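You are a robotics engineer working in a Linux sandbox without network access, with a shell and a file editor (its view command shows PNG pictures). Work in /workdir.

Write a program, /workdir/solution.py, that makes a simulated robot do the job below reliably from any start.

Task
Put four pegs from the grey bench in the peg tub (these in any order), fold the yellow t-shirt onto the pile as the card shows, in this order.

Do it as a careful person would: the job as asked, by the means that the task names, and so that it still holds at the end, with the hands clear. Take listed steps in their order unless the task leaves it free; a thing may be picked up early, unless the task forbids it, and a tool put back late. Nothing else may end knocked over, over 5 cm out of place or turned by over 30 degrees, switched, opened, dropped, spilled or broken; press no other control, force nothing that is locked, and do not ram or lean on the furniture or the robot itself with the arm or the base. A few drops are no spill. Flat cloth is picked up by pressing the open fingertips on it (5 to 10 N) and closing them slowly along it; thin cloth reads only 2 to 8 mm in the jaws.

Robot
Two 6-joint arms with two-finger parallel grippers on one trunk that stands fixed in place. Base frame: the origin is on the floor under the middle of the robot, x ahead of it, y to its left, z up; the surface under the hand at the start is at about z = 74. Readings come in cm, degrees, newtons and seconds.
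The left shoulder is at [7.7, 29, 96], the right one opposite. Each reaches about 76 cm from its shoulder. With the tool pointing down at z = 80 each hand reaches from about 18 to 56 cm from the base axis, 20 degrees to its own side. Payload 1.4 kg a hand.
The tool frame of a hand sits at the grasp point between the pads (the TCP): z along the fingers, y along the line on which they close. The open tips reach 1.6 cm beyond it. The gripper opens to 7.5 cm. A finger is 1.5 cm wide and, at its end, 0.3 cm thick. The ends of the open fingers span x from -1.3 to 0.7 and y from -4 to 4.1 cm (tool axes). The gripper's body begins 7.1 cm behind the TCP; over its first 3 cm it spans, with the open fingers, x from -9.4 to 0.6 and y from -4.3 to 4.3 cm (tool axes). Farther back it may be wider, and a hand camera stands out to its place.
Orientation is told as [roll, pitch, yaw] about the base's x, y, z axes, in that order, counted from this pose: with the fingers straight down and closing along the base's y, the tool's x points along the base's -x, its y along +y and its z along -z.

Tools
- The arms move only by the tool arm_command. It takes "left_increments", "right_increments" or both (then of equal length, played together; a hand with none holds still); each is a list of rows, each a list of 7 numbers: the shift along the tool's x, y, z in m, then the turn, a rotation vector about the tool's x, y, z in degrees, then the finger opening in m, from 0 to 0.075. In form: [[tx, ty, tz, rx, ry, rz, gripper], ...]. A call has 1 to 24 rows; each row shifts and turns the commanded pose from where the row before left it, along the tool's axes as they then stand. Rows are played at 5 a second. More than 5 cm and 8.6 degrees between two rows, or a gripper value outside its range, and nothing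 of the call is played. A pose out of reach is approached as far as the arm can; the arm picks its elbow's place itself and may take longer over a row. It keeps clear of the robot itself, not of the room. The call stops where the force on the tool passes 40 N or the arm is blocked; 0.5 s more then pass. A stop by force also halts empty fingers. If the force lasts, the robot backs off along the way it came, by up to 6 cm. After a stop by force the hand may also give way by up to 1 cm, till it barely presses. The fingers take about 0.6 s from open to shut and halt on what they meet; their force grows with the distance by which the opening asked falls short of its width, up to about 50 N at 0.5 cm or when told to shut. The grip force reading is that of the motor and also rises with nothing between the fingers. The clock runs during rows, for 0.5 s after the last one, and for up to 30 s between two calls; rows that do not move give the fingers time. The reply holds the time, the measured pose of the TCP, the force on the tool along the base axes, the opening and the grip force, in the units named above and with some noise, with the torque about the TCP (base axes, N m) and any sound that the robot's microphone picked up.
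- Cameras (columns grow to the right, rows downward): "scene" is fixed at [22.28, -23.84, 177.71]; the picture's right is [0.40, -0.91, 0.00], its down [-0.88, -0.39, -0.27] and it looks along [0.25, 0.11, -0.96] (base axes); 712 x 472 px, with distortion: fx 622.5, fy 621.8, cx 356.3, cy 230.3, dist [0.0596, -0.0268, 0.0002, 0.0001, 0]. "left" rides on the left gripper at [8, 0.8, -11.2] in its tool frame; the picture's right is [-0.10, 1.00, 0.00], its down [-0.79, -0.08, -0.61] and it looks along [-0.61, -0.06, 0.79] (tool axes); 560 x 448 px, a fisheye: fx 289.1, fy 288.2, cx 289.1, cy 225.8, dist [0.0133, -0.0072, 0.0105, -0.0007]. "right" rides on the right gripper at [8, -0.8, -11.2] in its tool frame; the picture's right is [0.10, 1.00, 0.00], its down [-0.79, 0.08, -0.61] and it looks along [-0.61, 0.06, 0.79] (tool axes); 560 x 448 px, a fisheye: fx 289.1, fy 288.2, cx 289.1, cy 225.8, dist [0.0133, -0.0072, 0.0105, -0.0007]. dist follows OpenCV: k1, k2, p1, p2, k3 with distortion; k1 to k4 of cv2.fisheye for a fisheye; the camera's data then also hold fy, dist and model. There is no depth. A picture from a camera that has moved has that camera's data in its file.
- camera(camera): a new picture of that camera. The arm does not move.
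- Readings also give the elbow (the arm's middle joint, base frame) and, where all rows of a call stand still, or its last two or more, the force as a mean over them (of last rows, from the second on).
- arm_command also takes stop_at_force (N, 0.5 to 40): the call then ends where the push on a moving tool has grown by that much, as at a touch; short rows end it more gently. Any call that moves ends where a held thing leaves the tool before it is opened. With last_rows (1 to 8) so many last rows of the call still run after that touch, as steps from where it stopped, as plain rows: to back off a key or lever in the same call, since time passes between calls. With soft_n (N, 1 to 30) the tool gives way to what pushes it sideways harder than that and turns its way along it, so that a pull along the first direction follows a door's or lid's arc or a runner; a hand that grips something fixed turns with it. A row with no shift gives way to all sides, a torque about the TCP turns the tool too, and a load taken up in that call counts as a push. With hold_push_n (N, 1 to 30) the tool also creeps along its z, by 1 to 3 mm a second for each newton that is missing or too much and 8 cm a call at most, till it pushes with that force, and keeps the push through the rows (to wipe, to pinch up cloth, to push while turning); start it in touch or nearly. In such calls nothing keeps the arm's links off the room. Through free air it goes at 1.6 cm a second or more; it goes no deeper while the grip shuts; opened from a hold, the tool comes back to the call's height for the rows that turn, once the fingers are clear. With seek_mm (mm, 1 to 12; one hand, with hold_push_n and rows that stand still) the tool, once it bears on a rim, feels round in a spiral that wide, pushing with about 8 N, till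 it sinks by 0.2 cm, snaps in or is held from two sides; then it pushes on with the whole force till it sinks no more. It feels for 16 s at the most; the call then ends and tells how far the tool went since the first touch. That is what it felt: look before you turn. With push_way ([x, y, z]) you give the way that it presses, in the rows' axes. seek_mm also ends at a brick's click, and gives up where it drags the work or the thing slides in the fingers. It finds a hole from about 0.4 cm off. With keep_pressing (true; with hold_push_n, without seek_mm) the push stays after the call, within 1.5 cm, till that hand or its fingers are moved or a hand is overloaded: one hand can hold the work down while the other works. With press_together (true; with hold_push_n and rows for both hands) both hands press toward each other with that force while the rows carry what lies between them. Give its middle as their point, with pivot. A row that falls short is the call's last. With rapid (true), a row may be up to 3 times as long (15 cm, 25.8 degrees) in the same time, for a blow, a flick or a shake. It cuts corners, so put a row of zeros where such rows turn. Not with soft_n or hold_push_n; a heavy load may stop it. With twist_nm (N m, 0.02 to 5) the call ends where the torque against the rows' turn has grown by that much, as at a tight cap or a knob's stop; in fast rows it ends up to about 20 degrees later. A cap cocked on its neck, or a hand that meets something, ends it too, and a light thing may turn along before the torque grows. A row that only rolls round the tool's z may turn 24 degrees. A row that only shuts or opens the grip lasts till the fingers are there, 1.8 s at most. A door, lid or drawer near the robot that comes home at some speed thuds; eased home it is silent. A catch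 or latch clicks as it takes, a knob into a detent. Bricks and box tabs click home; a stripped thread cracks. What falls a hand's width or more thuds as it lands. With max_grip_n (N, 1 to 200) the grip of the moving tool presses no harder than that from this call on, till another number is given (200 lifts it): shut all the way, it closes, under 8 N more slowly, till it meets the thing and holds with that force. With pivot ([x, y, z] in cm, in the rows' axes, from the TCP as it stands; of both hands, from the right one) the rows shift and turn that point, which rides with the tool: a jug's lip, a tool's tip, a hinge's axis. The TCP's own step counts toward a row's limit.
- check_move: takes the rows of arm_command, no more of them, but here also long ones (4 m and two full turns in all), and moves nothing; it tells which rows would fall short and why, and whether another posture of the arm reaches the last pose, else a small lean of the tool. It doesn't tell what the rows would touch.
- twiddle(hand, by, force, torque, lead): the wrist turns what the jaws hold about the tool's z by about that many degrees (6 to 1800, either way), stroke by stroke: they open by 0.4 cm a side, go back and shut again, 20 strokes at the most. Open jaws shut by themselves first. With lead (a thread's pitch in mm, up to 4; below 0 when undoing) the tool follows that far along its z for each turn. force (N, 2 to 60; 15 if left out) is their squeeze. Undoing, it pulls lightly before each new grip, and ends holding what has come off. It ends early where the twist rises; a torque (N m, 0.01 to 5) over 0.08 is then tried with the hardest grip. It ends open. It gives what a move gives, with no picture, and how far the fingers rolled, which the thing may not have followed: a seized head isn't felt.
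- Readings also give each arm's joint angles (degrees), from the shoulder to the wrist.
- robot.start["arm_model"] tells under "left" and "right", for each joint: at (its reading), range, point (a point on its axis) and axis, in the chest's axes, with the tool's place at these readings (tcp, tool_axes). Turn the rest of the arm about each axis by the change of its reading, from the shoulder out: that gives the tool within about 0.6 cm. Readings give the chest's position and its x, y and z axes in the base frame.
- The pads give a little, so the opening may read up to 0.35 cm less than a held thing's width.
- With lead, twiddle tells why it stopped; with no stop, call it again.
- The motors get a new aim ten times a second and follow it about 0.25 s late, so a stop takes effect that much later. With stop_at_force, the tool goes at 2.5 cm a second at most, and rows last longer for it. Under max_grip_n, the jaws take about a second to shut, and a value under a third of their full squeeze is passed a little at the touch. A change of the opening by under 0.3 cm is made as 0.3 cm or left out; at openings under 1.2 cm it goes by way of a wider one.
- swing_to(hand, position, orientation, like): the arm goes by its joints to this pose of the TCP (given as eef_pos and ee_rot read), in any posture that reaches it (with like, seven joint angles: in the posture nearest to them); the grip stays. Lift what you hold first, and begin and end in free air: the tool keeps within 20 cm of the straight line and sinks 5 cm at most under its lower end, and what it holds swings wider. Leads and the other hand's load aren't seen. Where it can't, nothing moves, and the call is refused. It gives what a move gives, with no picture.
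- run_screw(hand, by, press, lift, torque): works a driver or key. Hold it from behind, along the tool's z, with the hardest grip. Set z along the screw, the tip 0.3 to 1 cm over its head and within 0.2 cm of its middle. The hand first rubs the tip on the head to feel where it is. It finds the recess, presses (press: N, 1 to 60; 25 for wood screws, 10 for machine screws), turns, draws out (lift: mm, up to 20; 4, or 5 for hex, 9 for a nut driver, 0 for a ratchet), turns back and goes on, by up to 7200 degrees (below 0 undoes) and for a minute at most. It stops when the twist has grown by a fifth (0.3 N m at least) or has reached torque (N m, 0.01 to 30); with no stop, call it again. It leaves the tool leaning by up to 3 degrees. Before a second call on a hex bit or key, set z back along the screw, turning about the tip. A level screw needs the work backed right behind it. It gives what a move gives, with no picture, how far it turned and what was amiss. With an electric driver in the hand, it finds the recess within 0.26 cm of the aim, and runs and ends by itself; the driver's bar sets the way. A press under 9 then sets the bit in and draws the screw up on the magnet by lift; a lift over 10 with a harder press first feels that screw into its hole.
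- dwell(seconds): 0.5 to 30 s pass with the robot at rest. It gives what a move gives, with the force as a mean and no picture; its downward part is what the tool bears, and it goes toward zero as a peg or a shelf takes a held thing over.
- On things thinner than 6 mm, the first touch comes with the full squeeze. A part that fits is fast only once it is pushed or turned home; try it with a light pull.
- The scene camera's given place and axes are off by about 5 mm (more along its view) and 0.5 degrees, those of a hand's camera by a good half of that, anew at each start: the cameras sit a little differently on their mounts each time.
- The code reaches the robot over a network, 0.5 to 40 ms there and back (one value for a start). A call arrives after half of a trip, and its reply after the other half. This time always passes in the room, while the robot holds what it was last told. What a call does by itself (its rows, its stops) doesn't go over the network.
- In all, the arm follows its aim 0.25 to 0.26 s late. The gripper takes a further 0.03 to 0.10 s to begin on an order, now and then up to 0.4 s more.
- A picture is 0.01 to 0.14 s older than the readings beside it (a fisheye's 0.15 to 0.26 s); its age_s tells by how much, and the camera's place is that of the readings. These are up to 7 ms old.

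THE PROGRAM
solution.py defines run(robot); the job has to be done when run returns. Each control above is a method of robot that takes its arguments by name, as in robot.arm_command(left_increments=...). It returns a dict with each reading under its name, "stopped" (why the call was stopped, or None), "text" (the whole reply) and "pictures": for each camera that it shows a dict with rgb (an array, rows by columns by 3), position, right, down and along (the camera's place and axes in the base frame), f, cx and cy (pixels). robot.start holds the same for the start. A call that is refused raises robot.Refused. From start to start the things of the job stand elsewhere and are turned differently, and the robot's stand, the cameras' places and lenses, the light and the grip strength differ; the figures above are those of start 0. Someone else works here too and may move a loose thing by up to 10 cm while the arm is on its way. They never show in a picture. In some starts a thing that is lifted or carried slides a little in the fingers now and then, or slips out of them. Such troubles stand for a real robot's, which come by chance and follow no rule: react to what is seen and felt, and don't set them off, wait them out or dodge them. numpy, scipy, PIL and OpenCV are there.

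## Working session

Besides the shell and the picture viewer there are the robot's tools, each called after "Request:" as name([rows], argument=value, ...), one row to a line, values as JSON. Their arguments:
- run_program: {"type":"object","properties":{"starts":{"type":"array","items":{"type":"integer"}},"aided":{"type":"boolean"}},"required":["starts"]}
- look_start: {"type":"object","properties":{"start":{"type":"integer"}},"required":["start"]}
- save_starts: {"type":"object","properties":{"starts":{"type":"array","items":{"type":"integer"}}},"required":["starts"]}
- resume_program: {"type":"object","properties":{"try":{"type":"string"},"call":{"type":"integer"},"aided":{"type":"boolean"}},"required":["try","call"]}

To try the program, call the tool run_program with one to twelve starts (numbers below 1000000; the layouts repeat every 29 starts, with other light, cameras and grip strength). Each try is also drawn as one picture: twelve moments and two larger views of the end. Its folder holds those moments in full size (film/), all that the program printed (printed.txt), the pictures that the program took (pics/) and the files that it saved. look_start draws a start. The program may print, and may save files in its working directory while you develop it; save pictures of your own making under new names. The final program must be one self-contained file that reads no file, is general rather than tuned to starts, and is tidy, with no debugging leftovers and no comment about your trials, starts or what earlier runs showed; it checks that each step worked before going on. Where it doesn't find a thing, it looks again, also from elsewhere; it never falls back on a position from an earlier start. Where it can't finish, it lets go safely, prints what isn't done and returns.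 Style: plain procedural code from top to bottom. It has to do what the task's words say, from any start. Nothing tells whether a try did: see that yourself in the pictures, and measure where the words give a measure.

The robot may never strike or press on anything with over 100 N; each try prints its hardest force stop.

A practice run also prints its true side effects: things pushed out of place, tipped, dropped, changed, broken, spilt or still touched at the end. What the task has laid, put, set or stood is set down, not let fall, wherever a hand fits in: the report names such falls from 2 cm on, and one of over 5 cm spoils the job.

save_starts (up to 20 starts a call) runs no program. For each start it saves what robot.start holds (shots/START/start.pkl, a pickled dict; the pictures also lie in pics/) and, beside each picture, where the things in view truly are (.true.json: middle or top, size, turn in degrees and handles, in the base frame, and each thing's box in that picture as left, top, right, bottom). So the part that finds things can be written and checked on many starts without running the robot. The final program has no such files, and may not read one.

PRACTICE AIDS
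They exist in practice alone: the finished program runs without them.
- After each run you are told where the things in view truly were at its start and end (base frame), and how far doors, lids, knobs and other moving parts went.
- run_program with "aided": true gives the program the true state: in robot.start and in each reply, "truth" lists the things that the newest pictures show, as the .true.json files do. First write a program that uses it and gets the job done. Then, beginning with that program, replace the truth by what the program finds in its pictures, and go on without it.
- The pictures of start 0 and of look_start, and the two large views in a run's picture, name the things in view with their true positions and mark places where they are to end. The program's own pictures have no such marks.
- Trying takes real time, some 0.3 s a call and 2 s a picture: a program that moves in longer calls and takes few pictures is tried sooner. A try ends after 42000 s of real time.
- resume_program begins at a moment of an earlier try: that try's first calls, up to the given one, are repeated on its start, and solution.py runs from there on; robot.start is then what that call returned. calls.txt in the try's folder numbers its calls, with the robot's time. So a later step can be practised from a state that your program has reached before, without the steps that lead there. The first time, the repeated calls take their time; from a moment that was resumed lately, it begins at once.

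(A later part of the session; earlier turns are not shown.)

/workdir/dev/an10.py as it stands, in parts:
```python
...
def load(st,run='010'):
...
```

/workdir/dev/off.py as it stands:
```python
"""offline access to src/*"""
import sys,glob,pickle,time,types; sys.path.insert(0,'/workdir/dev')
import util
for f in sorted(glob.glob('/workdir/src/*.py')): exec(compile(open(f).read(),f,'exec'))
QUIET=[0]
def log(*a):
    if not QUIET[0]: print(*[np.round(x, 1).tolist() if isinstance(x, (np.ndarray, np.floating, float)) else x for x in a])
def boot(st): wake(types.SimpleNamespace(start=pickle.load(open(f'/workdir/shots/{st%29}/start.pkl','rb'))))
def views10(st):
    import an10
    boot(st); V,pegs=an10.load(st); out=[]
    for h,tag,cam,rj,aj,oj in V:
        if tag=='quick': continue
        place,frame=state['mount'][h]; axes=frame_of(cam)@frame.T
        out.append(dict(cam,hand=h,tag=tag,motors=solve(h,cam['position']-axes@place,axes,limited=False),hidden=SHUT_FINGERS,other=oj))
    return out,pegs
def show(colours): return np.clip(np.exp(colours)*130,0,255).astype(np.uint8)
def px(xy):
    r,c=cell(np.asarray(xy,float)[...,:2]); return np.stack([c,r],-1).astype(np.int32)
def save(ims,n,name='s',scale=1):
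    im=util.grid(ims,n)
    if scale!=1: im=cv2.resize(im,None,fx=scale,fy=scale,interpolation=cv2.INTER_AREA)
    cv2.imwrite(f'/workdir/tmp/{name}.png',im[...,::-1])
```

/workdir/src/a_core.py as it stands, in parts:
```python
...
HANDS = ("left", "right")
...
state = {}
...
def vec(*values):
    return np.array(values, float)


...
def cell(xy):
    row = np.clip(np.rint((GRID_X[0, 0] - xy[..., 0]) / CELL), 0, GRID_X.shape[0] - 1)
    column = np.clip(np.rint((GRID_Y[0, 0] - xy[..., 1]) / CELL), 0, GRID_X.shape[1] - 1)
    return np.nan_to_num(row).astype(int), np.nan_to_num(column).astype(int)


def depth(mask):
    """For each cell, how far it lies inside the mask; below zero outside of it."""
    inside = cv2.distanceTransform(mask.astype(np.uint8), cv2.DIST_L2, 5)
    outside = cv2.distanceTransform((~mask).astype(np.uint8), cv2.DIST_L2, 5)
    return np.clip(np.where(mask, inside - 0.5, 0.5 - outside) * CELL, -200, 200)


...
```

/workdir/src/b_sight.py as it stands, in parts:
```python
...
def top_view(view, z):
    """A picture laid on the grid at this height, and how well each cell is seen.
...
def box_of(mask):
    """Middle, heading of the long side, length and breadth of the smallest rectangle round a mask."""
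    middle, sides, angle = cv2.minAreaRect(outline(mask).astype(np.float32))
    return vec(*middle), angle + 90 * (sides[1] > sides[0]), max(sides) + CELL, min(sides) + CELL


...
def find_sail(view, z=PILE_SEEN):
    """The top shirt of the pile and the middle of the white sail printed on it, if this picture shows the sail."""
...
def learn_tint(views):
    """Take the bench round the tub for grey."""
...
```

Request:
run_program(starts=[0,1,2,3,4,5,6,8,12,13,21,28], aided=true)

```text
start 0: the program ran to its end; ended at 261 s after 174 calls; force stops 0; side effects: none; picture: runs/011_start0/film.png
truly, at the start (base frame, cm): peg middle [39.5, -3.7, 74.8], turned -45.0 degrees; peg tub middle [59.6, 7.1, 76.3], turned 25.0 degrees; peg middle [34.8, 4.5, 74.8], turned -1.0 degrees; peg middle [43.5, 14.0, 74.8], turned 28.0 degrees; peg middle [33.0, 10.7, 74.8], turned 17.0 degrees; yellow t-shirt middle [53.1, -33.8, 76.2], its own corners (two of the hem, then the upper outer ends) [[49.2, -37.7, 74.3], [53.3, -33.1, 74.2], [58.3, -38.5, 74.1], [45.1, -24.5, 74.2]], the middle of its top edge [56.2, -29.0, 74.2], 22% lying open
truly, at the end (base frame, cm): peg middle [60.3, 6.4, 75.2], turned 4.0 degrees; peg tub middle [60.7, 6.8, 76.3], turned 48.0 degrees; peg middle [60.8, 4.8, 75.2], turned 4.0 degrees; peg middle [60.9, 8.0, 75.2], turned 4.0 degrees; peg middle [61.2, 4.6, 76.8], turned 18.0 degrees; yellow t-shirt middle [53.1, -33.8, 76.2], its own corners (two of the hem, then the upper outer ends) [[49.2, -37.7, 74.3], [53.3, -33.1, 74.2], [58.3, -38.5, 74.1], [45.1, -24.5, 74.2]], the middle of its top edge [56.2, -29.0, 74.2], 22% lying open

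start 1: the program ran to its end; ended at 414 s after 282 calls; force stops 0; side effects: none; picture: runs/011_start1/film.png
truly, at the start (base frame, cm): peg middle [68.5, -7.5, 74.8], turned -54.0 degrees; peg tub middle [52.6, -13.1, 76.3], turned -148.0 degrees; peg middle [38.6, 0.4, 74.8], turned -15.0 degrees; peg middle [33.0, -13.2, 74.8], turned -1.0 degrees; peg middle [48.5, 5.4, 74.8], turned -8.0 degrees; yellow t-shirt middle [56.3, -35.1, 76.2], its own corners (two of the hem, then the upper outer ends) [[51.2, -37.3, 74.3], [56.8, -34.6, 74.2], [59.4, -41.4, 74.1], [52.3, -23.5, 74.2]], the middle of its top edge [61.0, -31.8, 74.2], 22% lying open
truly, at the end (base frame, cm): peg middle [52.5, -12.0, 75.2], turned 33.0 degrees; peg tub middle [53.4, -13.1, 76.3], turned -134.0 degrees; peg middle [53.8, -13.9, 75.2], turned 31.0 degrees; peg middle [52.7, -12.3, 76.8], turned 27.0 degrees; peg middle [54.6, -12.3, 78.9], turned 27.0 degrees; yellow t-shirt middle [57.1, -38.9, 76.2], its own corners (two of the hem, then the upper outer ends) [[52.7, -42.6, 74.2], [57.4, -37.9, 74.2], [62.0, -43.5, 74.1], [49.0, -31.4, 74.7]], the middle of its top edge [60.4, -34.0, 74.2], 21% lying open; folding card middle [79.4, -40.9, 87.3], turned -79.0 degrees

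start 2: the program ran to its end; ended at 374 s after 255 calls; force stops 0; side effects: none; picture: runs/011_start2/film.png
truly, at the start (base frame, cm): peg middle [31.3, -7.6, 74.8], turned 25.0 degrees; peg tub middle [55.0, 8.1, 76.3], turned -20.0 degrees; peg middle [31.5, 12.8, 74.8], turned 35.0 degrees; peg middle [31.4, 0.2, 74.8], turned 31.0 degrees; peg middle [41.6, 7.3, 74.8], turned -37.0 degrees; yellow t-shirt middle [50.2, -29.7, 76.2], its own corners (two of the hem, then the upper outer ends) [[46.2, -33.6, 74.3], [50.4, -29.0, 74.2], [55.3, -34.5, 74.1], [42.3, -20.3, 74.2]], the middle of its top edge [53.4, -24.9, 74.2], 22% lying open
truly, at the end (base frame, cm): peg middle [57.5, 7.6, 75.2], turned 162.0 degrees; peg tub middle [56.7, 7.2, 76.3], turned -39.0 degrees; peg middle [55.9, 5.5, 75.2], turned -29.0 degrees; peg middle [57.6, 7.8, 76.8], turned -24.0 degrees; peg middle [55.8, 5.5, 76.8], turned 140.0 degrees; yellow t-shirt middle [50.2, -29.7, 76.2], its own corners (two of the hem, then the upper outer ends) [[46.2, -33.6, 74.3], [50.4, -29.0, 74.2], [55.3, -34.5, 74.1], [42.3, -20.3, 74.2]], the middle of its top edge [53.4, -24.9, 74.2], 22% lying open

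start 3: the program ran to its end; ended at 232 s after 156 calls; force stops 0; side effects: none; picture: runs/011_start3/film.png
truly, at the start (base frame, cm): peg middle [36.1, 33.8, 74.8], turned 179.0 degrees; peg tub middle [60.3, 27.9, 76.3], turned -93.0 degrees; peg middle [38.6, 14.1, 74.8], turned 9.0 degrees; peg middle [37.8, 10.0, 74.8], turned 0.0 degrees; peg middle [53.9, 7.4, 74.8], turned -136.0 degrees; yellow t-shirt middle [48.7, -6.7, 76.2], its own corners (two of the hem, then the upper outer ends) [[43.2, -6.7, 74.3], [49.3, -6.4, 74.2], [49.1, -13.7, 74.1], [49.6, 5.6, 74.2]], the middle of its top edge [54.4, -5.5, 74.2], 22% lying open; folding card middle [74.2, -4.0, 87.3], turned -80.0 degrees
truly, at the end (base frame, cm): peg middle [60.9, 30.1, 75.2], turned -10.0 degrees; peg tub middle [60.7, 28.1, 76.3], turned -93.0 degrees; peg middle [60.8, 27.8, 75.2], turned -1.0 degrees; peg middle [61.3, 29.9, 76.8], turned 170.0 degrees; peg middle [61.6, 27.3, 76.8], turned -179.0 degrees; yellow t-shirt middle [48.7, -6.7, 76.2], its own corners (two of the hem, then the upper outer ends) [[43.2, -6.7, 74.3], [49.3, -6.4, 74.2], [49.1, -13.7, 74.1], [49.6, 5.6, 74.2]], the middle of its top edge [54.4, -5.5, 74.2], 22% lying open; folding card middle [74.2, -4.0, 87.3], turned -80.0 degrees; folded green t-shirt middle [46.1, -51.2, 77.1], turned -114.0 degrees; folded blue t-shirt middle [45.5, -51.3, 75.0], turned -117.0 degrees

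start 4: the program ran to its end; ended at 128 s after 77 calls; force stops 0; side effects: none; picture: runs/011_start4/film.png
truly, at the start (base frame, cm): peg middle [49.2, -19.5, 74.8], turned -12.0 degrees; peg tub middle [61.0, -27.9, 76.3], turned -178.0 degrees; peg middle [51.3, -12.8, 74.8], turned -45.0 degrees; peg middle [58.9, -9.0, 74.8], turned -42.0 degrees; peg middle [40.5, -29.4, 74.8], turned -28.0 degrees; yellow t-shirt middle [28.2, -55.6, 76.2], its own corners (two of the hem, then the upper outer ends) [[22.6, -55.3, 74.3], [28.8, -55.3, 74.2], [28.1, -62.6, 74.1], [29.7, -43.4, 74.2]], the middle of its top edge [33.9, -54.7, 74.2], 22% lying open; folded green t-shirt middle [7.8, -68.3, 77.1], turned -139.0 degrees; folded blue t-shirt middle [6.8, -69.0, 75.0], turned -142.0 degrees
truly, at the end (base frame, cm): peg middle [49.2, -19.5, 74.8], turned -12.0 degrees; peg tub middle [61.0, -27.9, 76.3], turned -178.0 degrees; peg middle [51.3, -12.8, 74.8], turned -45.0 degrees; peg middle [58.9, -9.0, 74.8], turned -42.0 degrees; peg middle [40.5, -29.4, 74.8], turned -28.0 degrees; yellow t-shirt middle [28.2, -55.6, 76.2], its own corners (two of the hem, then the upper outer ends) [[22.6, -55.3, 74.3], [28.8, -55.3, 74.2], [28.1, -62.6, 74.1], [29.7, -43.4, 74.2]], the middle of its top edge [33.9, -54.7, 74.2], 22% lying open; folded green t-shirt middle [7.8, -68.3, 77.1], turned -139.0 degrees; folded blue t-shirt middle [6.8, -69.0, 75.0], turned -142.0 degrees

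start 5: the program ran to its end; ended at 235 s after 154 calls; force stops 0; side effects: none; picture: runs/011_start5/film.png
truly, at the start (base frame, cm): peg middle [44.8, 17.2, 74.8], turned -28.0 degrees; peg tub middle [67.0, 2.3, 76.3], turned 35.0 degrees; peg middle [50.0, 2.7, 74.8], turned 16.0 degrees; peg middle [38.4, 0.0, 74.8], turned -18.0 degrees; peg middle [53.2, 9.8, 74.8], turned -45.0 degrees; yellow t-shirt middle [65.0, -27.7, 76.2], its own corners (two of the hem, then the upper outer ends) [[60.9, -31.5, 74.3], [65.2, -27.0, 74.2], [70.0, -32.6, 74.1], [57.2, -18.2, 74.2]], the middle of its top edge [68.2, -22.9, 74.2], 22% lying open
truly, at the end (base frame, cm): peg middle [70.0, 3.1, 75.2], turned -36.0 degrees; peg tub middle [69.0, 2.3, 76.3], turned 28.0 degrees; peg middle [68.9, 1.5, 75.2], turned -36.0 degrees; peg middle [70.0, 2.8, 76.8], turned -25.0 degrees; peg middle [69.0, 1.3, 76.8], turned -23.0 degrees; yellow t-shirt middle [65.0, -27.7, 76.2], its own corners (two of the hem, then the upper outer ends) [[60.9, -31.5, 74.3], [65.2, -27.0, 74.2], [70.0, -32.6, 74.1], [57.2, -18.2, 74.2]], the middle of its top edge [68.2, -22.9, 74.2], 22% lying open; folded green t-shirt middle [49.6, -58.7, 77.1], turned -105.0 degrees; folded blue t-shirt middle [49.1, -59.5, 75.0], turned -108.0 degrees

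start 6: the program ran to its end; ended at 256 s after 172 calls; force stops 0; side effects: none; picture: runs/011_start6/film.png
truly, at the start (base frame, cm): peg middle [39.4, 22.2, 74.8], turned 3.0 degrees; peg tub middle [68.9, 15.8, 76.3], turned 2.0 degrees; peg middle [34.0, 31.6, 74.8], turned -5.0 degrees; peg middle [50.3, 36.9, 74.8], turned 57.0 degrees; peg middle [49.0, 8.5, 74.8], turned -23.0 degrees; yellow t-shirt middle [58.4, -14.6, 76.2], its own corners (two of the hem, then the upper outer ends) [[53.6, -17.5, 74.3], [58.7, -14.0, 74.2], [62.3, -20.4, 74.1], [52.8, -3.6, 74.2]], the middle of its top edge [62.6, -10.6, 74.2], 22% lying open
truly, at the end (base frame, cm): peg middle [47.7, -7.5, 75.2], turned -12.0 degrees; peg tub middle [47.7, -8.7, 76.3], turned 10.0 degrees; peg middle [47.2, -9.3, 75.2], turned -8.0 degrees; peg middle [48.2, -8.2, 76.8], turned -14.0 degrees; peg middle [47.2, -9.9, 76.8], turned -13.0 degrees; yellow t-shirt middle [57.5, -18.5, 76.1], its own corners (two of the hem, then the upper outer ends) [[54.4, -23.0, 74.2], [57.6, -16.9, 74.1], [63.6, -21.1, 74.1], [46.7, -14.0, 74.3]], the middle of its top edge [59.3, -12.1, 74.2], 21% lying open; folded green t-shirt middle [56.1, -42.7, 77.1], turned -107.0 degrees; folded blue t-shirt middle [55.6, -43.4, 75.0], turned -110.0 degrees; folding card middle [82.4, -23.7, 87.3], turned -88.0 degrees

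start 8: the program ran to its end; ended at 114 s after 71 calls; force stops 0; side effects: none; picture: runs/011_start8/film.png
truly, at the start (base frame, cm): peg middle [33.7, 15.3, 74.8], turned -19.0 degrees; peg tub middle [47.2, 23.9, 76.3], turned -98.0 degrees; peg middle [29.9, 22.8, 74.8], turned 20.0 degrees; peg middle [33.5, 6.6, 74.8], turned -5.0 degrees; peg middle [48.0, 9.2, 74.8], turned 145.0 degrees; yellow t-shirt middle [47.5, -21.9, 76.2], its own corners (two of the hem, then the upper outer ends) [[42.7, -24.7, 74.3], [47.8, -21.3, 74.2], [51.3, -27.7, 74.1], [42.0, -10.9, 74.2]], the middle of its top edge [51.7, -18.0, 74.2], 22% lying open
truly, at the end (base frame, cm): peg middle [33.7, 15.3, 74.8], turned -19.0 degrees; peg tub middle [47.2, 23.9, 76.3], turned -98.0 degrees; peg middle [29.9, 22.8, 74.8], turned 20.0 degrees; peg middle [33.5, 6.6, 74.8], turned -5.0 degrees; peg middle [48.0, 9.2, 74.8], turned 145.0 degrees; yellow t-shirt middle [47.5, -21.9, 76.2], its own corners (two of the hem, then the upper outer ends) [[42.7, -24.7, 74.3], [47.8, -21.3, 74.2], [51.3, -27.7, 74.1], [42.0, -10.9, 74.2]], the middle of its top edge [51.7, -18.0, 74.2], 22% lying open; folded green t-shirt middle [47.1, -53.1, 77.1], turned -106.0 degrees; folded blue t-shirt middle [46.7, -53.9, 75.0], turned -108.0 degrees

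start 12: the program ran to its end; ended at 227 s after 148 calls; force stops 0; side effects: none; picture: runs/011_start12/film.png
truly, at the start (base frame, cm): peg middle [41.0, -2.9, 74.8], turned 29.0 degrees; peg tub middle [68.2, 3.5, 76.3], turned -162.0 degrees; peg middle [46.5, -10.3, 74.8], turned 172.0 degrees; peg middle [42.1, 7.0, 74.8], turned 8.0 degrees; peg middle [45.5, 14.6, 74.8], turned -25.0 degrees; yellow t-shirt middle [53.2, -33.0, 76.2], its own corners (two of the hem, then the upper outer ends) [[47.9, -34.6, 74.3], [53.7, -32.4, 74.2], [55.7, -39.5, 74.1], [50.3, -21.0, 74.2]], the middle of its top edge [58.2, -30.0, 74.2], 22% lying open
truly, at the end (base frame, cm): peg middle [69.1, 4.8, 75.2], turned -26.0 degrees; peg tub middle [68.3, 3.5, 76.3], turned -162.0 degrees; peg middle [67.9, 3.3, 75.2], turned -27.0 degrees; peg middle [69.2, 4.3, 76.8], turned -25.0 degrees; peg middle [68.1, 2.6, 76.8], turned 158.0 degrees; yellow t-shirt middle [53.2, -33.0, 76.2], its own corners (two of the hem, then the upper outer ends) [[47.9, -34.6, 74.3], [53.7, -32.4, 74.2], [55.7, -39.5, 74.1], [50.3, -21.0, 74.2]], the middle of its top edge [58.2, -30.0, 74.2], 22% lying open; folding card middle [89.1, -23.6, 87.3], turned -88.0 degrees

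start 13: the program ran to its end; ended at 304 s after 200 calls; force stops 0; side effects: peg was let fall 2 cm into its place; picture: runs/011_start13/film.png
truly, at the start (base frame, cm): peg middle [46.2, 0.8, 74.8], turned -13.0 degrees; peg tub middle [53.1, 20.1, 76.3], turned 59.0 degrees; peg middle [40.1, 22.5, 74.8], turned -23.0 degrees; peg middle [30.3, 22.8, 74.8], turned 35.0 degrees; peg middle [27.4, 10.7, 74.8], turned 9.0 degrees; yellow t-shirt middle [52.1, -25.2, 76.2], its own corners (two of the hem, then the upper outer ends) [[47.5, -28.4, 74.3], [52.3, -24.5, 74.2], [56.4, -30.7, 74.1], [45.7, -14.7, 74.1]], the middle of its top edge [55.9, -20.9, 74.2], 22% lying open
truly, at the end (base frame, cm): peg middle [55.3, 20.0, 75.2], turned 125.0 degrees; peg tub middle [55.0, 20.0, 76.3], turned 30.0 degrees; peg middle [55.5, 19.9, 76.8], turned -70.0 degrees; peg middle [57.1, 20.8, 76.8], turned -71.0 degrees; yellow t-shirt middle [52.1, -25.2, 76.2], its own corners (two of the hem, then the upper outer ends) [[47.5, -28.4, 74.3], [52.3, -24.5, 74.2], [56.4, -30.7, 74.1], [45.7, -14.7, 74.1]], the middle of its top edge [55.9, -20.9, 74.2], 22% lying open

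start 21: the program ran to its end; ended at 278 s after 186 calls; force stops 0; side effects: none; picture: runs/011_start21/film.png
truly, at the start (base frame, cm): peg middle [58.8, -15.4, 74.8], turned -164.0 degrees; peg tub middle [44.4, 2.7, 76.3], turned 82.0 degrees; peg middle [38.1, -22.1, 74.8], turned 5.0 degrees; peg middle [27.6, 4.1, 74.8], turned -19.0 degrees; peg middle [27.5, -7.2, 74.8], turned 10.0 degrees; yellow t-shirt middle [42.8, -39.3, 76.2], its own corners (two of the hem, then the upper outer ends) [[38.4, -42.7, 74.3], [43.1, -38.6, 74.2], [47.3, -44.6, 74.1], [36.0, -29.0, 74.2]], the middle of its top edge [46.5, -34.8, 74.2], 22% lying open
truly, at the end (base frame, cm): peg middle [44.3, 3.1, 75.2], turned 26.0 degrees; peg tub middle [44.7, 1.8, 76.3], turned 66.0 degrees; peg middle [45.2, 1.4, 75.2], turned -151.0 degrees; peg middle [46.2, 2.5, 76.8], turned -61.0 degrees; peg middle [44.0, 1.1, 76.8], turned -47.0 degrees; yellow t-shirt middle [42.8, -39.3, 76.2], its own corners (two of the hem, then the upper outer ends) [[38.4, -42.7, 74.3], [43.1, -38.6, 74.2], [47.3, -44.6, 74.1], [36.0, -29.0, 74.2]], the middle of its top edge [46.5, -34.8, 74.2], 22% lying open; folded green t-shirt middle [43.8, -75.4, 77.1], turned -119.0 degrees; folded blue t-shirt middle [43.1, -75.6, 75.0], turned -122.0 degrees

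start 28: the program ran to its end; ended at 23 s after 17 calls; force stops 0; side effects: none; picture: runs/011_start28/film.png
truly, at the start (base frame, cm): peg middle [54.3, 23.5, 74.8], turned -125.0 degrees; peg tub middle [54.6, 43.3, 76.3], turned -12.0 degrees; peg middle [40.1, 18.8, 74.8], turned 12.0 degrees; peg middle [40.4, 44.7, 74.8], turned -2.0 degrees; peg middle [37.6, 33.5, 74.8], turned 20.0 degrees; yellow t-shirt middle [57.5, 1.4, 76.2], its own corners (two of the hem, then the upper outer ends) [[52.1, 0.0, 74.3], [58.0, 2.0, 74.2], [59.7, -5.2, 74.1], [55.1, 13.5, 74.1]], the middle of its top edge [62.6, 4.1, 74.2], 22% lying open; folded green t-shirt middle [48.8, -29.2, 77.1], turned -94.0 degrees; folded blue t-shirt middle [48.6, -30.5, 75.0], turned -97.0 degrees
truly, at the end (base frame, cm): peg middle [54.3, 23.5, 74.8], turned -125.0 degrees; peg tub middle [54.6, 43.3, 76.3], turned -12.0 degrees; peg middle [40.1, 18.8, 74.8], turned 12.0 degrees; peg middle [40.4, 44.7, 74.8], turned -2.0 degrees; peg middle [37.6, 33.5, 74.8], turned 20.0 degrees; yellow t-shirt middle [57.5, 1.4, 76.2], its own corners (two of the hem, then the upper outer ends) [[52.1, 0.0, 74.3], [58.0, 2.0, 74.2], [59.7, -5.2, 74.1], [55.1, 13.5, 74.1]], the middle of its top edge [62.6, 4.1, 74.2], 22% lying open
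```

```bash
cd /workdir; for i in 0 1 2 3 4 5 6 8 12 13 21 28; do echo "== $i"; cut -c1-170 runs/011_start$i/log.txt; done
```

```text
== 0
63:92/133 calibrated 26 0.3 [1.6,0.8,-0.0,-2.1,0.4,-1.8,-0.4,0.1,0.0,0.5,0.6,-0.6,-3.6,0.2,0.6,0.3,-0.2,-0.0] [59.2,-67.7,77.5]
65:107/149 pile [62.2,-70.0] 162.6 19.5 17.4
68:113/154 tub [61.8,8.3] pile [62.2,-70.0] -17.4 19.5 17.4 77.5
68:113/167 pegs 0 [33.7,10.9] [35.8,4.9] [44.2,14.1] [40.5,-3.3]
70:120/174 peg left [33.9,11.2] -161.2 23.6 [[33.0, 10.7, 74.8]]
73:124/176 took 1.5 [-0.1,-0.0,0.2]
76:128/181 tub [59.9,8.5] 1.5 [[59.6, 7.1, 76.3]]
82:135/187 peg left [35.9,5.0] -179.9 10.0 [[34.8, 4.5, 74.8]]
85:140/190 took 1.5 [-0.0,0.0,0.2]
90:145/197 tub [60.8,8.8] 1.5 [[59.5, 7.2, 76.3]]
96:153/203 peg left [44.4,14.7] -151.1 9.6 [[43.5, 14.0, 74.8]]
99:158/206 took 1.5 [-0.1,0.1,0.1]
104:163/212 tub [60.7,8.7] 1.5 [[59.5, 7.2, 76.3]]
110:171/219 peg left [41.0,-2.9] 136.7 9.6 [[39.5, -3.7, 74.8]]
113:174/221 took 1.5 [0.0,0.0,0.2]
124:189/236 tub [60.6,9.1] 1.5 [[59.5, 7.2, 76.3]]
150:230/270 pegs 4
150:230/271 spread at [66.2,-15.2] 185.0 20.5
155:239/277 rim left 0.4 [61.4,7.8] [61.0,24.0] 0.0 32.0
160:245/284 checkpoint pegs
167:253/292 rim left 0.4 [62.3,23.7] [61.8,8.3] 0.0 32.0
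== 1
65:91/135 calibrated 24 0.2 [1.9,1.5,-0.5,3.6,0.9,-0.0,-0.1,0.0,-0.0,-0.4,0.8,-0.2,0.4,-2.4,-2.7,-0.5,0.2,0.0] [44.3,-70.0,77.2]
69:108/152 pile [48.6,-72.5] 157.2 21.6 18.0
71:112/156 tub [52.9,-12.6] pile [48.6,-72.5] -22.8 21.6 18.0 77.2
71:112/161 pegs 0 [67.4,-7.4] [32.2,-13.0] [47.7,5.6] [37.8,0.7]
73:118/165 peg right [67.6,-7.3] 127.0 67.2 [[68.5, -7.5, 74.8]]
76:122/168 took 0.0 [0.2,-0.0,0.4]
76:122/168 trouble a peg was missed
80:127/172 peg right [32.3,-12.8] -179.6 19.2 [[33.0, -13.2, 74.8]]
83:131/175 took 1.5 [-0.1,0.1,0.1]
88:136/181 tub [53.0,-12.4] 1.5 [[52.6, -13.1, 76.3]]
94:144/188 peg right [47.9,5.5] 173.1 8.7 [[48.5, 5.4, 74.8]]
97:149/191 took 1.5 [-0.1,0.0,0.1]
102:154/198 tub [53.2,-12.7] 1.5 [[52.8, -13.3, 76.3]]
108:162/206 peg right [38.2,0.7] 165.2 3.6 [[38.6, 0.4, 74.8]]
111:166/209 took 1.5 [0.1,0.0,-0.1]
114:169/212 tub [52.9,-12.8] 1.5 [[53.0, -13.3, 76.3]]
144:210/246 pegs 3 [67.4,-5.3]
146:215/250 peg right [67.9,-7.0] 129.8 45.6 [[68.9, -7.2, 74.8]]
149:219/253 took 0.0 [0.2,-0.0,0.4]
149:219/253 trouble a peg was missed
181:265/291 pegs 3 [67.8,-5.2]
183:269/294 peg right [68.3,-6.8] 133.1 45.8 [[69.2, -6.9, 74.8]]
186:273/297 took 0.0 [0.3,0.1,0.3]
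186:273/297 trouble a peg was missed
214:313/330 pegs 3 [68.5,-5.1]
216:317/333 peg right [69.5,-6.1] 146.7 47.6 [[69.8, -6.5, 74.8]]
219:324/338 took 1.5 [0.1,0.4,0.5]
224:331/345 tub [53.5,-12.4] 1.5 [[53.0, -13.3, 76.3]]
258:379/384 pegs 4
258:379/385 spread at [65.8,4.0] 182.5 12.800000190734863
263:389/393 rim right 0.4 [54.8,-12.1] [46.0,-30.0] 0.0 40.0
268:396/421 checkpoint pegs
275:406/437 rim right 0.3 [46.5,-29.5] [52.9,-12.6] 0.0 40.0
== 2
65:92/98 calibrated 26 0.3 [4.6,3.2,-1.4,7.5,1.6,0.6,-0.5,0.1,0.0,1.3,0.9,0.2,-0.6,-1.0,1.6,-0.3,-0.1,0.0] [44.3,-60.5,77.4]
69:108/112 pile [48.8,-62.1] 170.3 21.0 17.5
72:114/117 tub [54.8,10.1] pile [48.8,-62.1] -9.7 21.0 17.5 77.4
72:114/140 pegs 0 [30.0,0.8] [30.2,-6.9] [39.8,8.1] [29.7,13.3]
74:121/145 peg left [29.6,1.4] -146.1 19.4 [[31.4, 0.2, 74.8]]
77:126/149 took 1.5 [0.0,-0.0,-0.0]
80:131/154 tub [54.5,10.3] 1.5 [[55.0, 8.1, 76.3]]
86:139/162 peg left [30.3,-7.0] -151.6 7.4 [[31.3, -7.6, 74.8]]
89:144/165 took 1.5 [0.1,-0.1,0.1]
92:147/169 tub [54.4,10.2] 1.5 [[55.1, 8.1, 76.3]]
98:154/177 peg left [40.1,8.7] 145.7 4.8 [[41.6, 7.3, 74.8]]
101:158/180 took 1.5 [0.1,-0.0,0.1]
112:172/197 tub [52.0,11.4] 1.5 [[55.3, 8.0, 76.3]]
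118:180/204 peg left [29.7,13.5] -142.6 3.4 [[31.5, 12.8, 74.8]]
121:185/208 took 1.5 [0.1,0.1,0.1]
132:202/227 tub [54.6,9.5] 1.5 [[55.3, 8.0, 76.3]]
134:207/233 trouble a peg could not be brought to the tub
163:250/270 pegs 3 [30.2,13.2]
165:254/273 peg left [30.1,12.5] 144.1 4.8 [[31.9, 11.8, 74.8]]
168:258/276 took 1.5 [0.1,0.0,0.1]
173:263/284 tub [55.1,9.8] 1.5 [[55.3, 8.0, 76.3]]
207:311/327 pegs 4
207:311/327 spread at [64.5,6.5] 180.0 5.900000095367432
212:321/335 rim left 0.5 [54.9,9.8] [64.0,30.0] 0.0 24.0
217:328/343 checkpoint pegs
228:341/355 rim left 0.3 [65.2,29.8] [54.8,10.1] 0.0 28.0
246:365/378 rim left 0.5 [56.4,9.4] [54.8,10.1] 0.0 20.0
== 3
65:92/140 calibrated 27 0.3 [1.2,0.9,-0.1,1.5,0.9,1.4,-0.1,-0.0,0.0,1.5,0.1,0.5,-2.0,1.1,-4.9,-0.8,-0.2,-0.1] [41.7,-47.7,77.3]
69:109/158 pile [46.2,-50.1] 157.6 21.3 17.9
72:114/163 tub [60.7,28.9] pile [46.2,-50.1] -22.4 21.3 17.9 77.3
72:114/173 pegs 0 [37.6,10.3] [38.6,14.5] [53.8,8.2] [35.3,34.3]
74:121/178 peg left [37.5,10.4] -178.8 19.9 [[37.8, 10.0, 74.8]]
77:125/182 took 1.5 [-0.2,-0.0,0.1]
82:130/189 tub [60.0,29.4] 1.5 [[60.3, 27.9, 76.3]]
88:139/197 peg left [38.2,14.7] -169.9 7.9 [[38.6, 14.1, 74.8]]
91:143/199 took 1.5 [-0.1,-0.0,0.2]
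96:148/206 tub [59.9,29.5] 1.5 [[60.3, 27.9, 76.3]]
102:156/214 peg left [53.5,8.1] -135.0 6.0 [[53.9, 7.4, 74.8]]
105:162/218 took 1.5 [-0.1,0.0,0.3]
110:167/224 tub [60.8,29.2] 1.5 [[60.3, 27.9, 76.3]]
116:175/232 peg left [35.4,34.7] 178.5 6.3 [[36.1, 33.8, 74.8]]
119:179/234 took 1.5 [-0.1,-0.0,-0.0]
124:184/241 tub [61.4,29.1] 1.5 [[60.6, 28.0, 76.3]]
154:227/281 pegs 4
154:227/281 spread at [59.8,-7.2] 180.0 52.29999923706055
154:227/281 checkpoint pegs
== 4
69:103/149 calibrated 25 0.3 [-0.4,1.1,-1.2,1.0,-2.1,1.6,-0.4,0.3,0.1,0.5,1.0,-0.9,0.3,1.3,3.8,0.2,0.0,0.0] [4.7,-63.6,78.0]
77:128/173 Traceback (most recent call last):
  File "solution.py", line 1357, in run
    views = get_to_know()
  File "solution.py", line 730, in get_to_know
    state["pile"] = seek(nearest_hand(sail[:2]), find_pile, sail[:2] + 4 * sail[:2] / norm(sail[:2]), "the pile")
                    ~~~~^^^^^^^^^^^^^^^^^^^^^^^^^^^^^^^^^^^^^^^^^^^^^^^^^^^^^^^^^^^^^^^^^^^^^^^^^^^^^^^^^^^^^^^^^
  File "solution.py", line 691, in seek
    raise Trouble(f"{what} was not found")
<run_path>.Trouble: the pile was not found

== 5
65:93/140 calibrated 28 0.2 [-1.0,1.3,-0.9,0.1,-1.1,2.3,-0.4,0.1,0.0,-0.6,1.0,-0.5,2.3,1.2,0.1,0.5,0.2,0.0] [42.7,-57.4,77.6]
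75:120/167 pile [47.2,-59.1] 166.0 21.2 17.6
78:126/171 tub [67.6,1.9] pile [47.2,-59.1] -14.0 21.2 17.6 77.6
78:126/176 pegs 0 [52.7,9.1] [49.6,2.1] [44.3,16.8] [38.1,-0.4]
80:132/180 peg left [52.6,9.6] 135.0 36.4 [[53.2, 9.8, 74.8]]
83:136/183 took 1.5 [0.0,0.0,0.2]
86:139/186 tub [67.3,2.2] 1.5 [[67.0, 2.3, 76.3]]
92:147/193 peg left [49.4,2.4] -164.7 23.0 [[50.0, 2.7, 74.8]]
95:151/196 took 1.5 [0.1,-0.2,0.2]
98:154/199 tub [68.1,1.9] 1.5 [[68.0, 2.3, 76.3]]
104:163/206 peg left [44.5,17.0] 152.1 21.2 [[44.8, 17.2, 74.8]]
107:167/209 took 1.5 [-0.1,-0.0,0.1]
110:170/212 tub [68.2,2.2] 1.5 [[68.0, 2.3, 76.3]]
116:178/219 peg left [37.9,-0.3] 161.5 20.8 [[38.4, 0.0, 74.8]]
119:182/221 took 1.5 [-0.0,0.0,0.2]
122:185/225 tub [68.4,2.1] 1.5 [[68.4, 2.4, 76.3]]
152:231/264 pegs 4
152:231/264 spread at [69.8,2.2] 175.0 28.600000381469727
154:235/268 Traceback (most recent call last):
  File "solution.py", line 1364, in run
    clear_tub_from(cv2.fillPoly(area, [np.stack([columns, rows], 1)], 1) > 0)
    ~~~~~~~~~~~~~~^^^^^^^^^^^^^^^^^^^^^^^^^^^^^^^^^^^^^^^^^^^^^^^^^^^^^^^^^^^
  File "solution.py", line 885, in clear_tub_from
    if slide_tub(goals, 0.15 * norm(goals - state["home"]) - np.minimum(away[cell(goals)], 20)):
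       ~~~~~~~~~^^^^^^^^^^^^^^^^^^^^^^^^^^^^^^^^^^^^^^^^^^^^^^^^^^^^^^^^^^^^^^^^^^^^^^^^^^^^^^^
  File "solution.py", line 860, in slide_tub
    raise Trouble("the tub has no free way")
<run_path>.Trouble: the tub has no free way

== 6
65:92/141 calibrated 22 0.2 [0.3,1.4,-1.2,4.6,1.0,1.0,0.1,0.0,-0.0,-0.4,1.8,-0.9,4.8,0.9,-2.5,-0.6,-0.1,-0.0] [48.7,-41.3,77.3]
69:108/157 pile [48.9,-42.5] 163.1 19.4 16.9
72:114/162 tub [68.9,16.3] pile [48.9,-42.5] -16.9 19.4 16.9 77.3
72:114/173 pegs 0 [47.2,7.8] [48.7,37.2] [37.7,22.5] [32.3,32.2]
74:121/177 peg left [47.5,8.5] 157.6 29.8 [[49.0, 8.5, 74.8]]
77:125/180 took 1.5 [-0.1,-0.1,0.0]
82:130/186 tub [67.3,15.7] 1.5 [[68.9, 15.8, 76.3]]
88:138/194 peg left [48.7,37.0] 57.6 15.9 [[50.3, 36.9, 74.8]]
91:143/196 took 1.5 [0.2,-0.1,0.2]
96:149/203 tub [68.0,16.3] 1.5 [[68.9, 15.8, 76.3]]
102:157/210 peg left [37.6,22.0] -178.3 12.0 [[39.4, 22.2, 74.8]]
105:161/213 took 1.5 [-0.1,0.0,-0.0]
110:166/219 tub [68.5,15.2] 1.5 [[68.9, 15.8, 76.3]]
116:175/226 peg left [32.4,31.6] 174.4 23.4 [[34.0, 31.6, 74.8]]
119:179/229 took 1.5 [0.0,-0.0,0.1]
124:185/236 tub [65.9,16.8] 1.5 [[69.1, 15.8, 76.3]]
154:229/274 pegs 4
154:229/274 spread at [66.2,17.8] 165.0 10.699999809265137
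161:242/285 rim left 0.4 [68.3,15.3] [46.0,-9.0] 0.0 40.0
168:252/319 checkpoint pegs
172:256/322 Traceback (most recent call last):
  File "solution.py", line 1370, in run
    put_tub_back()
    ~~~~~~~~~~~~^^
  File "solution.py", line 894, in put_tub_back
    slide_tub(state["home"][None], 0)
    ~~~~~~~~~^^^^^^^^^^^^^^^^^^^^^^^^
  File "solution.py", line 860, in slide_tub
    raise Trouble("the tub has no free way")
<run_path>.Trouble: the tub has no free way

== 8
63:91/135 calibrated 25 0.2 [0.8,0.3,0.2,1.5,1.7,-0.4,-0.4,0.1,0.0,0.0,1.6,-1.0,1.4,-0.1,-4.1,-0.4,0.2,0.0] [41.2,-51.0,77.5]
71:114/157 Traceback (most recent call last):
  File "solution.py", line 1357, in run
    views = get_to_know()
  File "solution.py", line 730, in get_to_know
    state["pile"] = seek(nearest_hand(sail[:2]), find_pile, sail[:2] + 4 * sail[:2] / norm(sail[:2]), "the pile")
                    ~~~~^^^^^^^^^^^^^^^^^^^^^^^^^^^^^^^^^^^^^^^^^^^^^^^^^^^^^^^^^^^^^^^^^^^^^^^^^^^^^^^^^^^^^^^^^
  File "solution.py", line 691, in seek
    raise Trouble(f"{what} was not found")
<run_path>.Trouble: the pile was not found

== 12
65:92/139 calibrated 28 0.2 [2.1,1.5,-0.9,1.4,1.8,0.6,-0.4,0.0,0.0,0.5,1.4,-1.1,-1.8,-1.6,-1.7,-0.0,-0.1,-0.0] [53.0,-56.0,77.3]
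69:109/157 pile [57.5,-56.9] 175.9 20.6 17.3
72:116/162 tub [68.8,4.0] pile [57.5,-56.9] -4.1 20.6 17.3 77.3
72:116/172 pegs 0 [42.0,7.5] [41.5,-2.2] [45.5,15.1] [46.7,-9.6]
74:122/178 peg left [42.1,7.8] -170.1 37.7 [[42.1, 7.0, 74.8]]
77:127/182 took 1.4 [0.2,0.1,0.2]
80:130/185 tub [69.0,5.3] 1.4 [[68.2, 3.5, 76.3]]
86:138/192 peg left [41.3,-2.2] -148.9 24.9 [[41.0, -2.9, 74.8]]
89:144/195 took 1.4 [0.2,0.0,0.4]
92:147/199 tub [68.7,5.1] 1.4 [[68.3, 3.5, 76.3]]
98:155/206 peg left [45.3,15.5] 156.7 17.0 [[45.5, 14.6, 74.8]]
101:160/209 took 1.4 [0.1,0.1,0.2]
104:163/212 tub [69.0,5.4] 1.4 [[68.3, 3.5, 76.3]]
110:171/219 peg left [47.1,-9.5] 173.7 17.7 [[46.5, -10.3, 74.8]]
113:175/221 took 1.4 [0.1,0.1,0.2]
116:178/224 tub [69.2,5.0] 1.4 [[68.3, 3.5, 76.3]]
146:223/260 pegs 4
146:223/260 spread at [65.2,5.8] 182.5 13.699999809265137
148:227/264 Traceback (most recent call last):
  File "solution.py", line 1364, in run
    clear_tub_from(cv2.fillPoly(area, [np.stack([columns, rows], 1)], 1) > 0)
    ~~~~~~~~~~~~~~^^^^^^^^^^^^^^^^^^^^^^^^^^^^^^^^^^^^^^^^^^^^^^^^^^^^^^^^^^^
  File "solution.py", line 885, in clear_tub_from
    if slide_tub(goals, 0.15 * norm(goals - state["home"]) - np.minimum(away[cell(goals)], 20)):
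       ~~~~~~~~~^^^^^^^^^^^^^^^^^^^^^^^^^^^^^^^^^^^^^^^^^^^^^^^^^^^^^^^^^^^^^^^^^^^^^^^^^^^^^^^
  File "solution.py", line 860, in slide_tub
    raise Trouble("the tub has no free way")
<run_path>.Trouble: the tub has no free way

== 13
63:94/140 calibrated 25 0.2 [0.4,-0.1,1.1,0.7,1.1,0.6,0.0,-0.2,-0.1,0.2,1.1,-0.1,0.0,-1.4,-0.8,-0.2,-0.1,-0.0] [46.1,-49.9,77.3]
67:110/157 pile [51.0,-48.0] 28.6 21.3 17.2
70:116/161 tub [53.5,20.1] pile [51.0,-48.0] 28.6 21.3 17.2 77.3
70:116/166 pegs 0 [26.6,11.0] [29.1,22.9] [45.1,1.1] [39.3,22.7]
72:123/170 peg left [26.8,11.1] -170.2 28.2 [[27.4, 10.7, 74.8]]
75:129/174 took 1.5 [-0.1,-0.0,0.1]
80:137/183 tub [53.4,20.1] 1.5 [[53.1, 20.1, 76.3]]
86:146/191 peg left [29.4,23.1] -144.4 7.2 [[30.3, 22.8, 74.8]]
89:150/193 took 1.5 [-0.1,-0.1,0.1]
94:156/200 tub [53.1,20.3] 1.5 [[53.4, 19.9, 76.3]]
100:164/208 peg left [45.7,1.0] 168.3 2.4 [[46.2, 0.8, 74.8]]
103:168/210 took 1.5 [-0.1,-0.1,0.2]
108:174/217 tub [53.1,20.3] 1.5 [[53.4, 19.9, 76.3]]
114:181/223 peg left [39.3,22.7] 157.2 2.4 [[40.1, 22.5, 74.8]]
117:184/226 took 1.5 [-0.0,-0.0,0.1]
128:198/244 tub [52.5,21.1] 1.5 [[53.4, 19.9, 76.3]]
158:243/285 pegs 4
158:243/285 spread at [64.8,6.5] 180.0 8.199999809265137
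165:256/295 rim left 0.4 [53.6,19.5] [67.0,36.0] 0.0 32.0
170:263/302 checkpoint pegs
177:272/311 rim left 0.5 [68.8,36.2] [53.5,20.1] 0.0 36.0
== 21
63:90/143 calibrated 25 0.3 [-2.0,0.3,0.2,-4.0,-0.3,2.8,-0.0,0.1,0.0,-1.7,1.0,0.4,1.0,-0.5,0.4,-0.3,0.2,0.0] [36.9,-73.2,77.6]
71:114/167 pile [41.2,-76.3] 151.4 22.1 18.4
76:122/174 tub [45.0,1.0] pile [41.2,-76.3] -28.6 22.1 18.4 77.6
76:122/178 pegs 0 [37.4,-22.8] [58.2,-16.5] [27.1,-7.1] [27.5,4.5]
79:133/185 peg right [37.2,-22.9] -176.7 19.2 [[38.1, -22.1, 74.8]]
82:137/188 took 1.5 [0.0,0.1,0.2]
87:142/194 tub [44.7,2.3] 1.5 [[44.4, 2.7, 76.3]]
93:150/202 peg right [58.3,-16.5] -164.4 7.9 [[58.8, -15.4, 74.8]]
96:154/204 took 1.5 [0.1,0.1,0.1]
101:159/211 tub [45.0,2.6] 1.5 [[44.4, 2.7, 76.3]]
108:173/221 peg left [27.6,-7.5] -171.5 1.3 [[27.5, -7.2, 74.8]]
111:178/224 took 1.5 [0.1,0.2,0.3]
116:184/230 tub [44.9,1.7] 1.5 [[44.5, 2.7, 76.3]]
122:191/237 peg left [28.0,3.6] 159.8 2.4 [[27.6, 4.1, 74.8]]
125:195/240 took 1.5 [-0.0,0.1,0.1]
130:199/248 tub [45.1,1.5] 1.5 [[44.5, 2.7, 76.3]]
154:237/280 pegs 4
154:237/280 spread at [65.0,-6.8] 182.5 7.199999809265137
161:248/290 rim left 0.5 [45.0,1.1] [52.0,15.0] 0.0 8.0
168:257/300 checkpoint pegs
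177:268/311 rim left 0.4 [52.9,14.3] [45.0,1.0] 0.0 8.0
== 28
17:23/22 Traceback (most recent call last):
  File "solution.py", line 1357, in run
    views = get_to_know()
  File "solution.py", line 706, in get_to_know
    raise Trouble("the tub was not found")
<run_path>.Trouble: the tub was not found
```

```bash
cd /workdir; ls runs/011_start6 runs/011_start6/pics | head -30; head -12 runs/011_start6/calls.txt | cut -c1-200
```

```text
runs/011_start6:
calls.txt
ck_pegs.pkl
film
film.png
log.txt
pics
printed.txt
solution.py
views.pkl

runs/011_start6/pics:
000_left.json
000_left.png
000_right.json
000_right.png
000_scene.json
000_scene.png
004_right.json
004_right.png
006_right.json
006_right.png
008_right.json
008_right.png
011_right.json
011_right.png
013_right.json
013_right.png
015_right.json
015_right.png
1 2.2 s arm_command
2 5.8 s arm_command
3 5.8 s camera
4 7.9 s arm_command
5 7.9 s camera
6 10.7 s arm_command
7 10.7 s camera
8 12.8 s arm_command
9 12.8 s camera
10 15.6 s arm_command
11 15.6 s camera
12 17.7 s arm_command
```

```bash
cd /workdir; cat >> dev/off.py <<'E'
import zlib,os,re
def load_run(run,st):
    """views of a run with pictures, state offsets set from log"""
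    d=f'/workdir/runs/{run}_start{st}'; boot(st)
    V=pickle.load(open(d+'/views.pkl','rb')); F=sorted((f for f in glob.glob(d+'/pics/*.png') if not os.path.basename(f).startswith('000')),key=lambda f:int(os.path.basename(f).split('_')[0]))
    assert len(V)==len(F),(len(V),len(F))
    import json
    for h in HANDS:
        p=json.load(open(d+f'/pics/000_{h}.json')); p={k:np.array(v) if isinstance(v,list) else v for k,v in p.items()}
    for v,f in zip(V,F): v['rgb']=cv2.imread(f)[...,::-1].copy(); v['call']=int(os.path.basename(f).split('_')[0])-1
    m=re.search(r'(\d+):.*calibrated \d+ \S+ (\[.*?\]) (\[.*?\])',open(d+'/log.txt').read())
    if m:
        x=np.array(eval(m[2])).reshape(2,9)
        for h,e in zip(HANDS,x): state['offsets'][h],state['skew'][h]=e[:6],e[6:]
        state['pile_top']=eval(m[3])[2]; state['cal_call']=int(m[1])
    for h in HANDS:
        S=[v for v in V[:14] if v['hand']==h]
        if S: learn_tint(S)
    return V
E
cat > dev/t13.py <<'E'
from off import *
ims=[]
for st in (0,4,6,8):
    V=load_run('011',st); c=state['cal_call']
    S=[v for v in V if v['call']>c and v['hand']=='right'][:2]
    for v in S:
        col,q=top_view(v,state['pile_top']); im=show(col)*(q>0)[...,None].astype(np.uint8)
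        f=find_sail(v,state['pile_top'])
        g=[t for t in v['truth'] if 'green' in t['name']]
        if f: im[abs(depth(f[0]))<.2]=(255,0,0); print(st,box_of(f[0]),f[1],f[2],g[0]['centre'] if g else None)
        r,k=cell(vec(*g[0]['centre'][:2])); im=np.pad(im,((100,100),(100,100),(0,0)))[r:r+200,k:k+200].copy(); cv2.circle(im,(100,100),3,(0,0,255),-1)
        ims+= [cv2.resize(v['rgb'],(375,300)),cv2.resize(im,(300,300))]
rows=[np.hstack(ims[i:i+4]) for i in range(0,len(ims),4)]
cv2.imwrite('tmp/s.png',np.vstack(rows)[...,::-1])
E
python3 dev/t13.py
```

```text
0 (array([ 63.30638123, -69.7461853 ]), 162.07208251953125, 20.936922073364258, 17.627853393554688) [ 59.16887755 -67.775     ] False [62.5, -70.8, 77.1]
0 (array([ 62.63365173, -69.30125427]), 163.0091781616211, 20.459566116333008, 17.178749084472656) [ 58.97440087 -67.55991285] True NoneTraceback (most recent call last):
  File "/workdir/dev/t13.py", line 11, in <module>
    r,k=cell(vec(*g[0]['centre'][:2])); im=np.pad(im,((100,100),(100,100),(0,0)))[r:r+200,k:k+200].copy(); cv2.circle(im,(100,100),3,(0,0,255),-1)
                  ~^^^
IndexError: list index out of range
```

View /workdir/tmp/s.png

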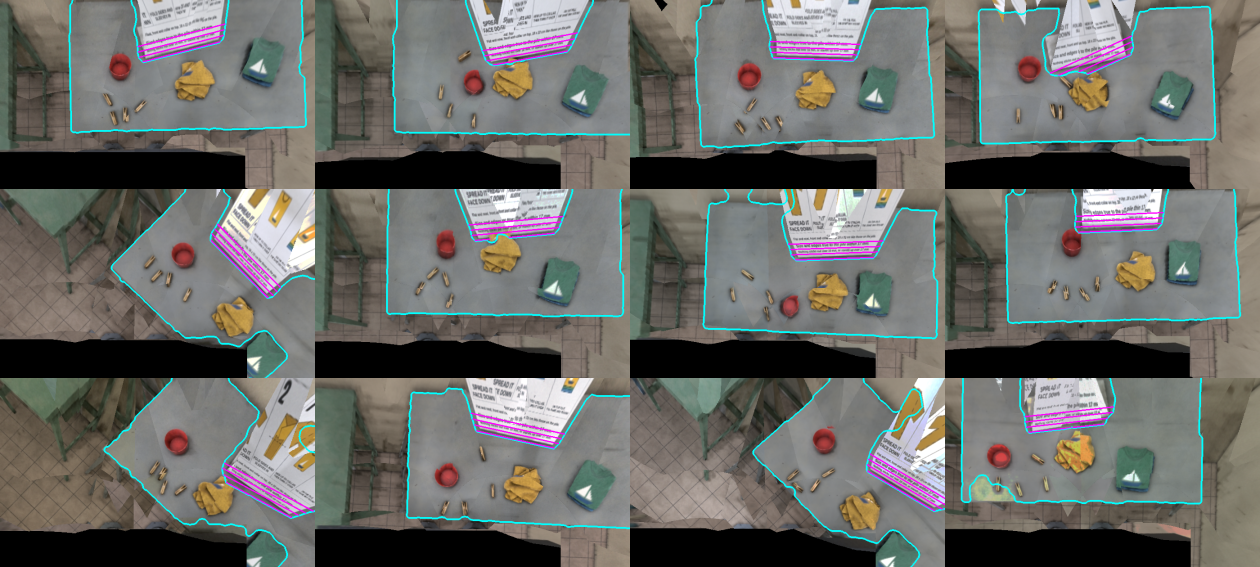

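```bash
cd /workdir; sed -i "s/g=\[t for t in v\['truth'\] if 'green' in t\['name'\]\]/g=[t for w in V for t in w['truth'] if 'green' in t['name']]/" dev/t13.py; python3 dev/t13.py
```

```text
0 (array([ 63.30638123, -69.7461853 ]), 162.07208251953125, 20.936922073364258, 17.627853393554688) [ 59.16887755 -67.775     ] False [62.5, -70.8, 77.1]
0 (array([ 62.63365173, -69.30125427]), 163.0091781616211, 20.459566116333008, 17.178749084472656) [ 58.97440087 -67.55991285] True [62.5, -70.8, 77.1]
4 (array([  7.77640772, -67.81169891]), 133.72697067260742, 21.505094528198242, 17.640533447265625) [  4.61687631 -63.52096436] False [7.8, -68.3, 77.1]
4 (array([  7.70907068, -68.11394501]), 131.18592834472656, 21.298629760742188, 17.582782745361328) [  4.63666667 -63.46      ] False [7.8, -68.3, 77.1]
6 (array([ 53.05638123, -43.87118149]), 162.07208251953125, 21.489599227905273, 18.201519012451172) [ 48.36077236 -41.69918699] False [56.1, -42.7, 77.1]
6 (array([ 53.27308655, -43.6653862 ]), 164.74488067626953, 21.56250762939453, 18.44895362854004) [ 49.26747573 -41.51553398] False [56.1, -42.7, 77.1]
8 (array([ 45.86528778, -53.28692627]), 165.25643920898438, 21.48746681213379, 18.026355743408203) [ 41.24212598 -51.29478346] False [47.1, -53.1, 77.1]
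8 (array([ 44.89706421, -52.41177368]), 165.96376037597656, 20.744260787963867, 17.22749137878418) [ 40.97704082 -50.88673469] True [47.1, -53.1, 77.1]
```

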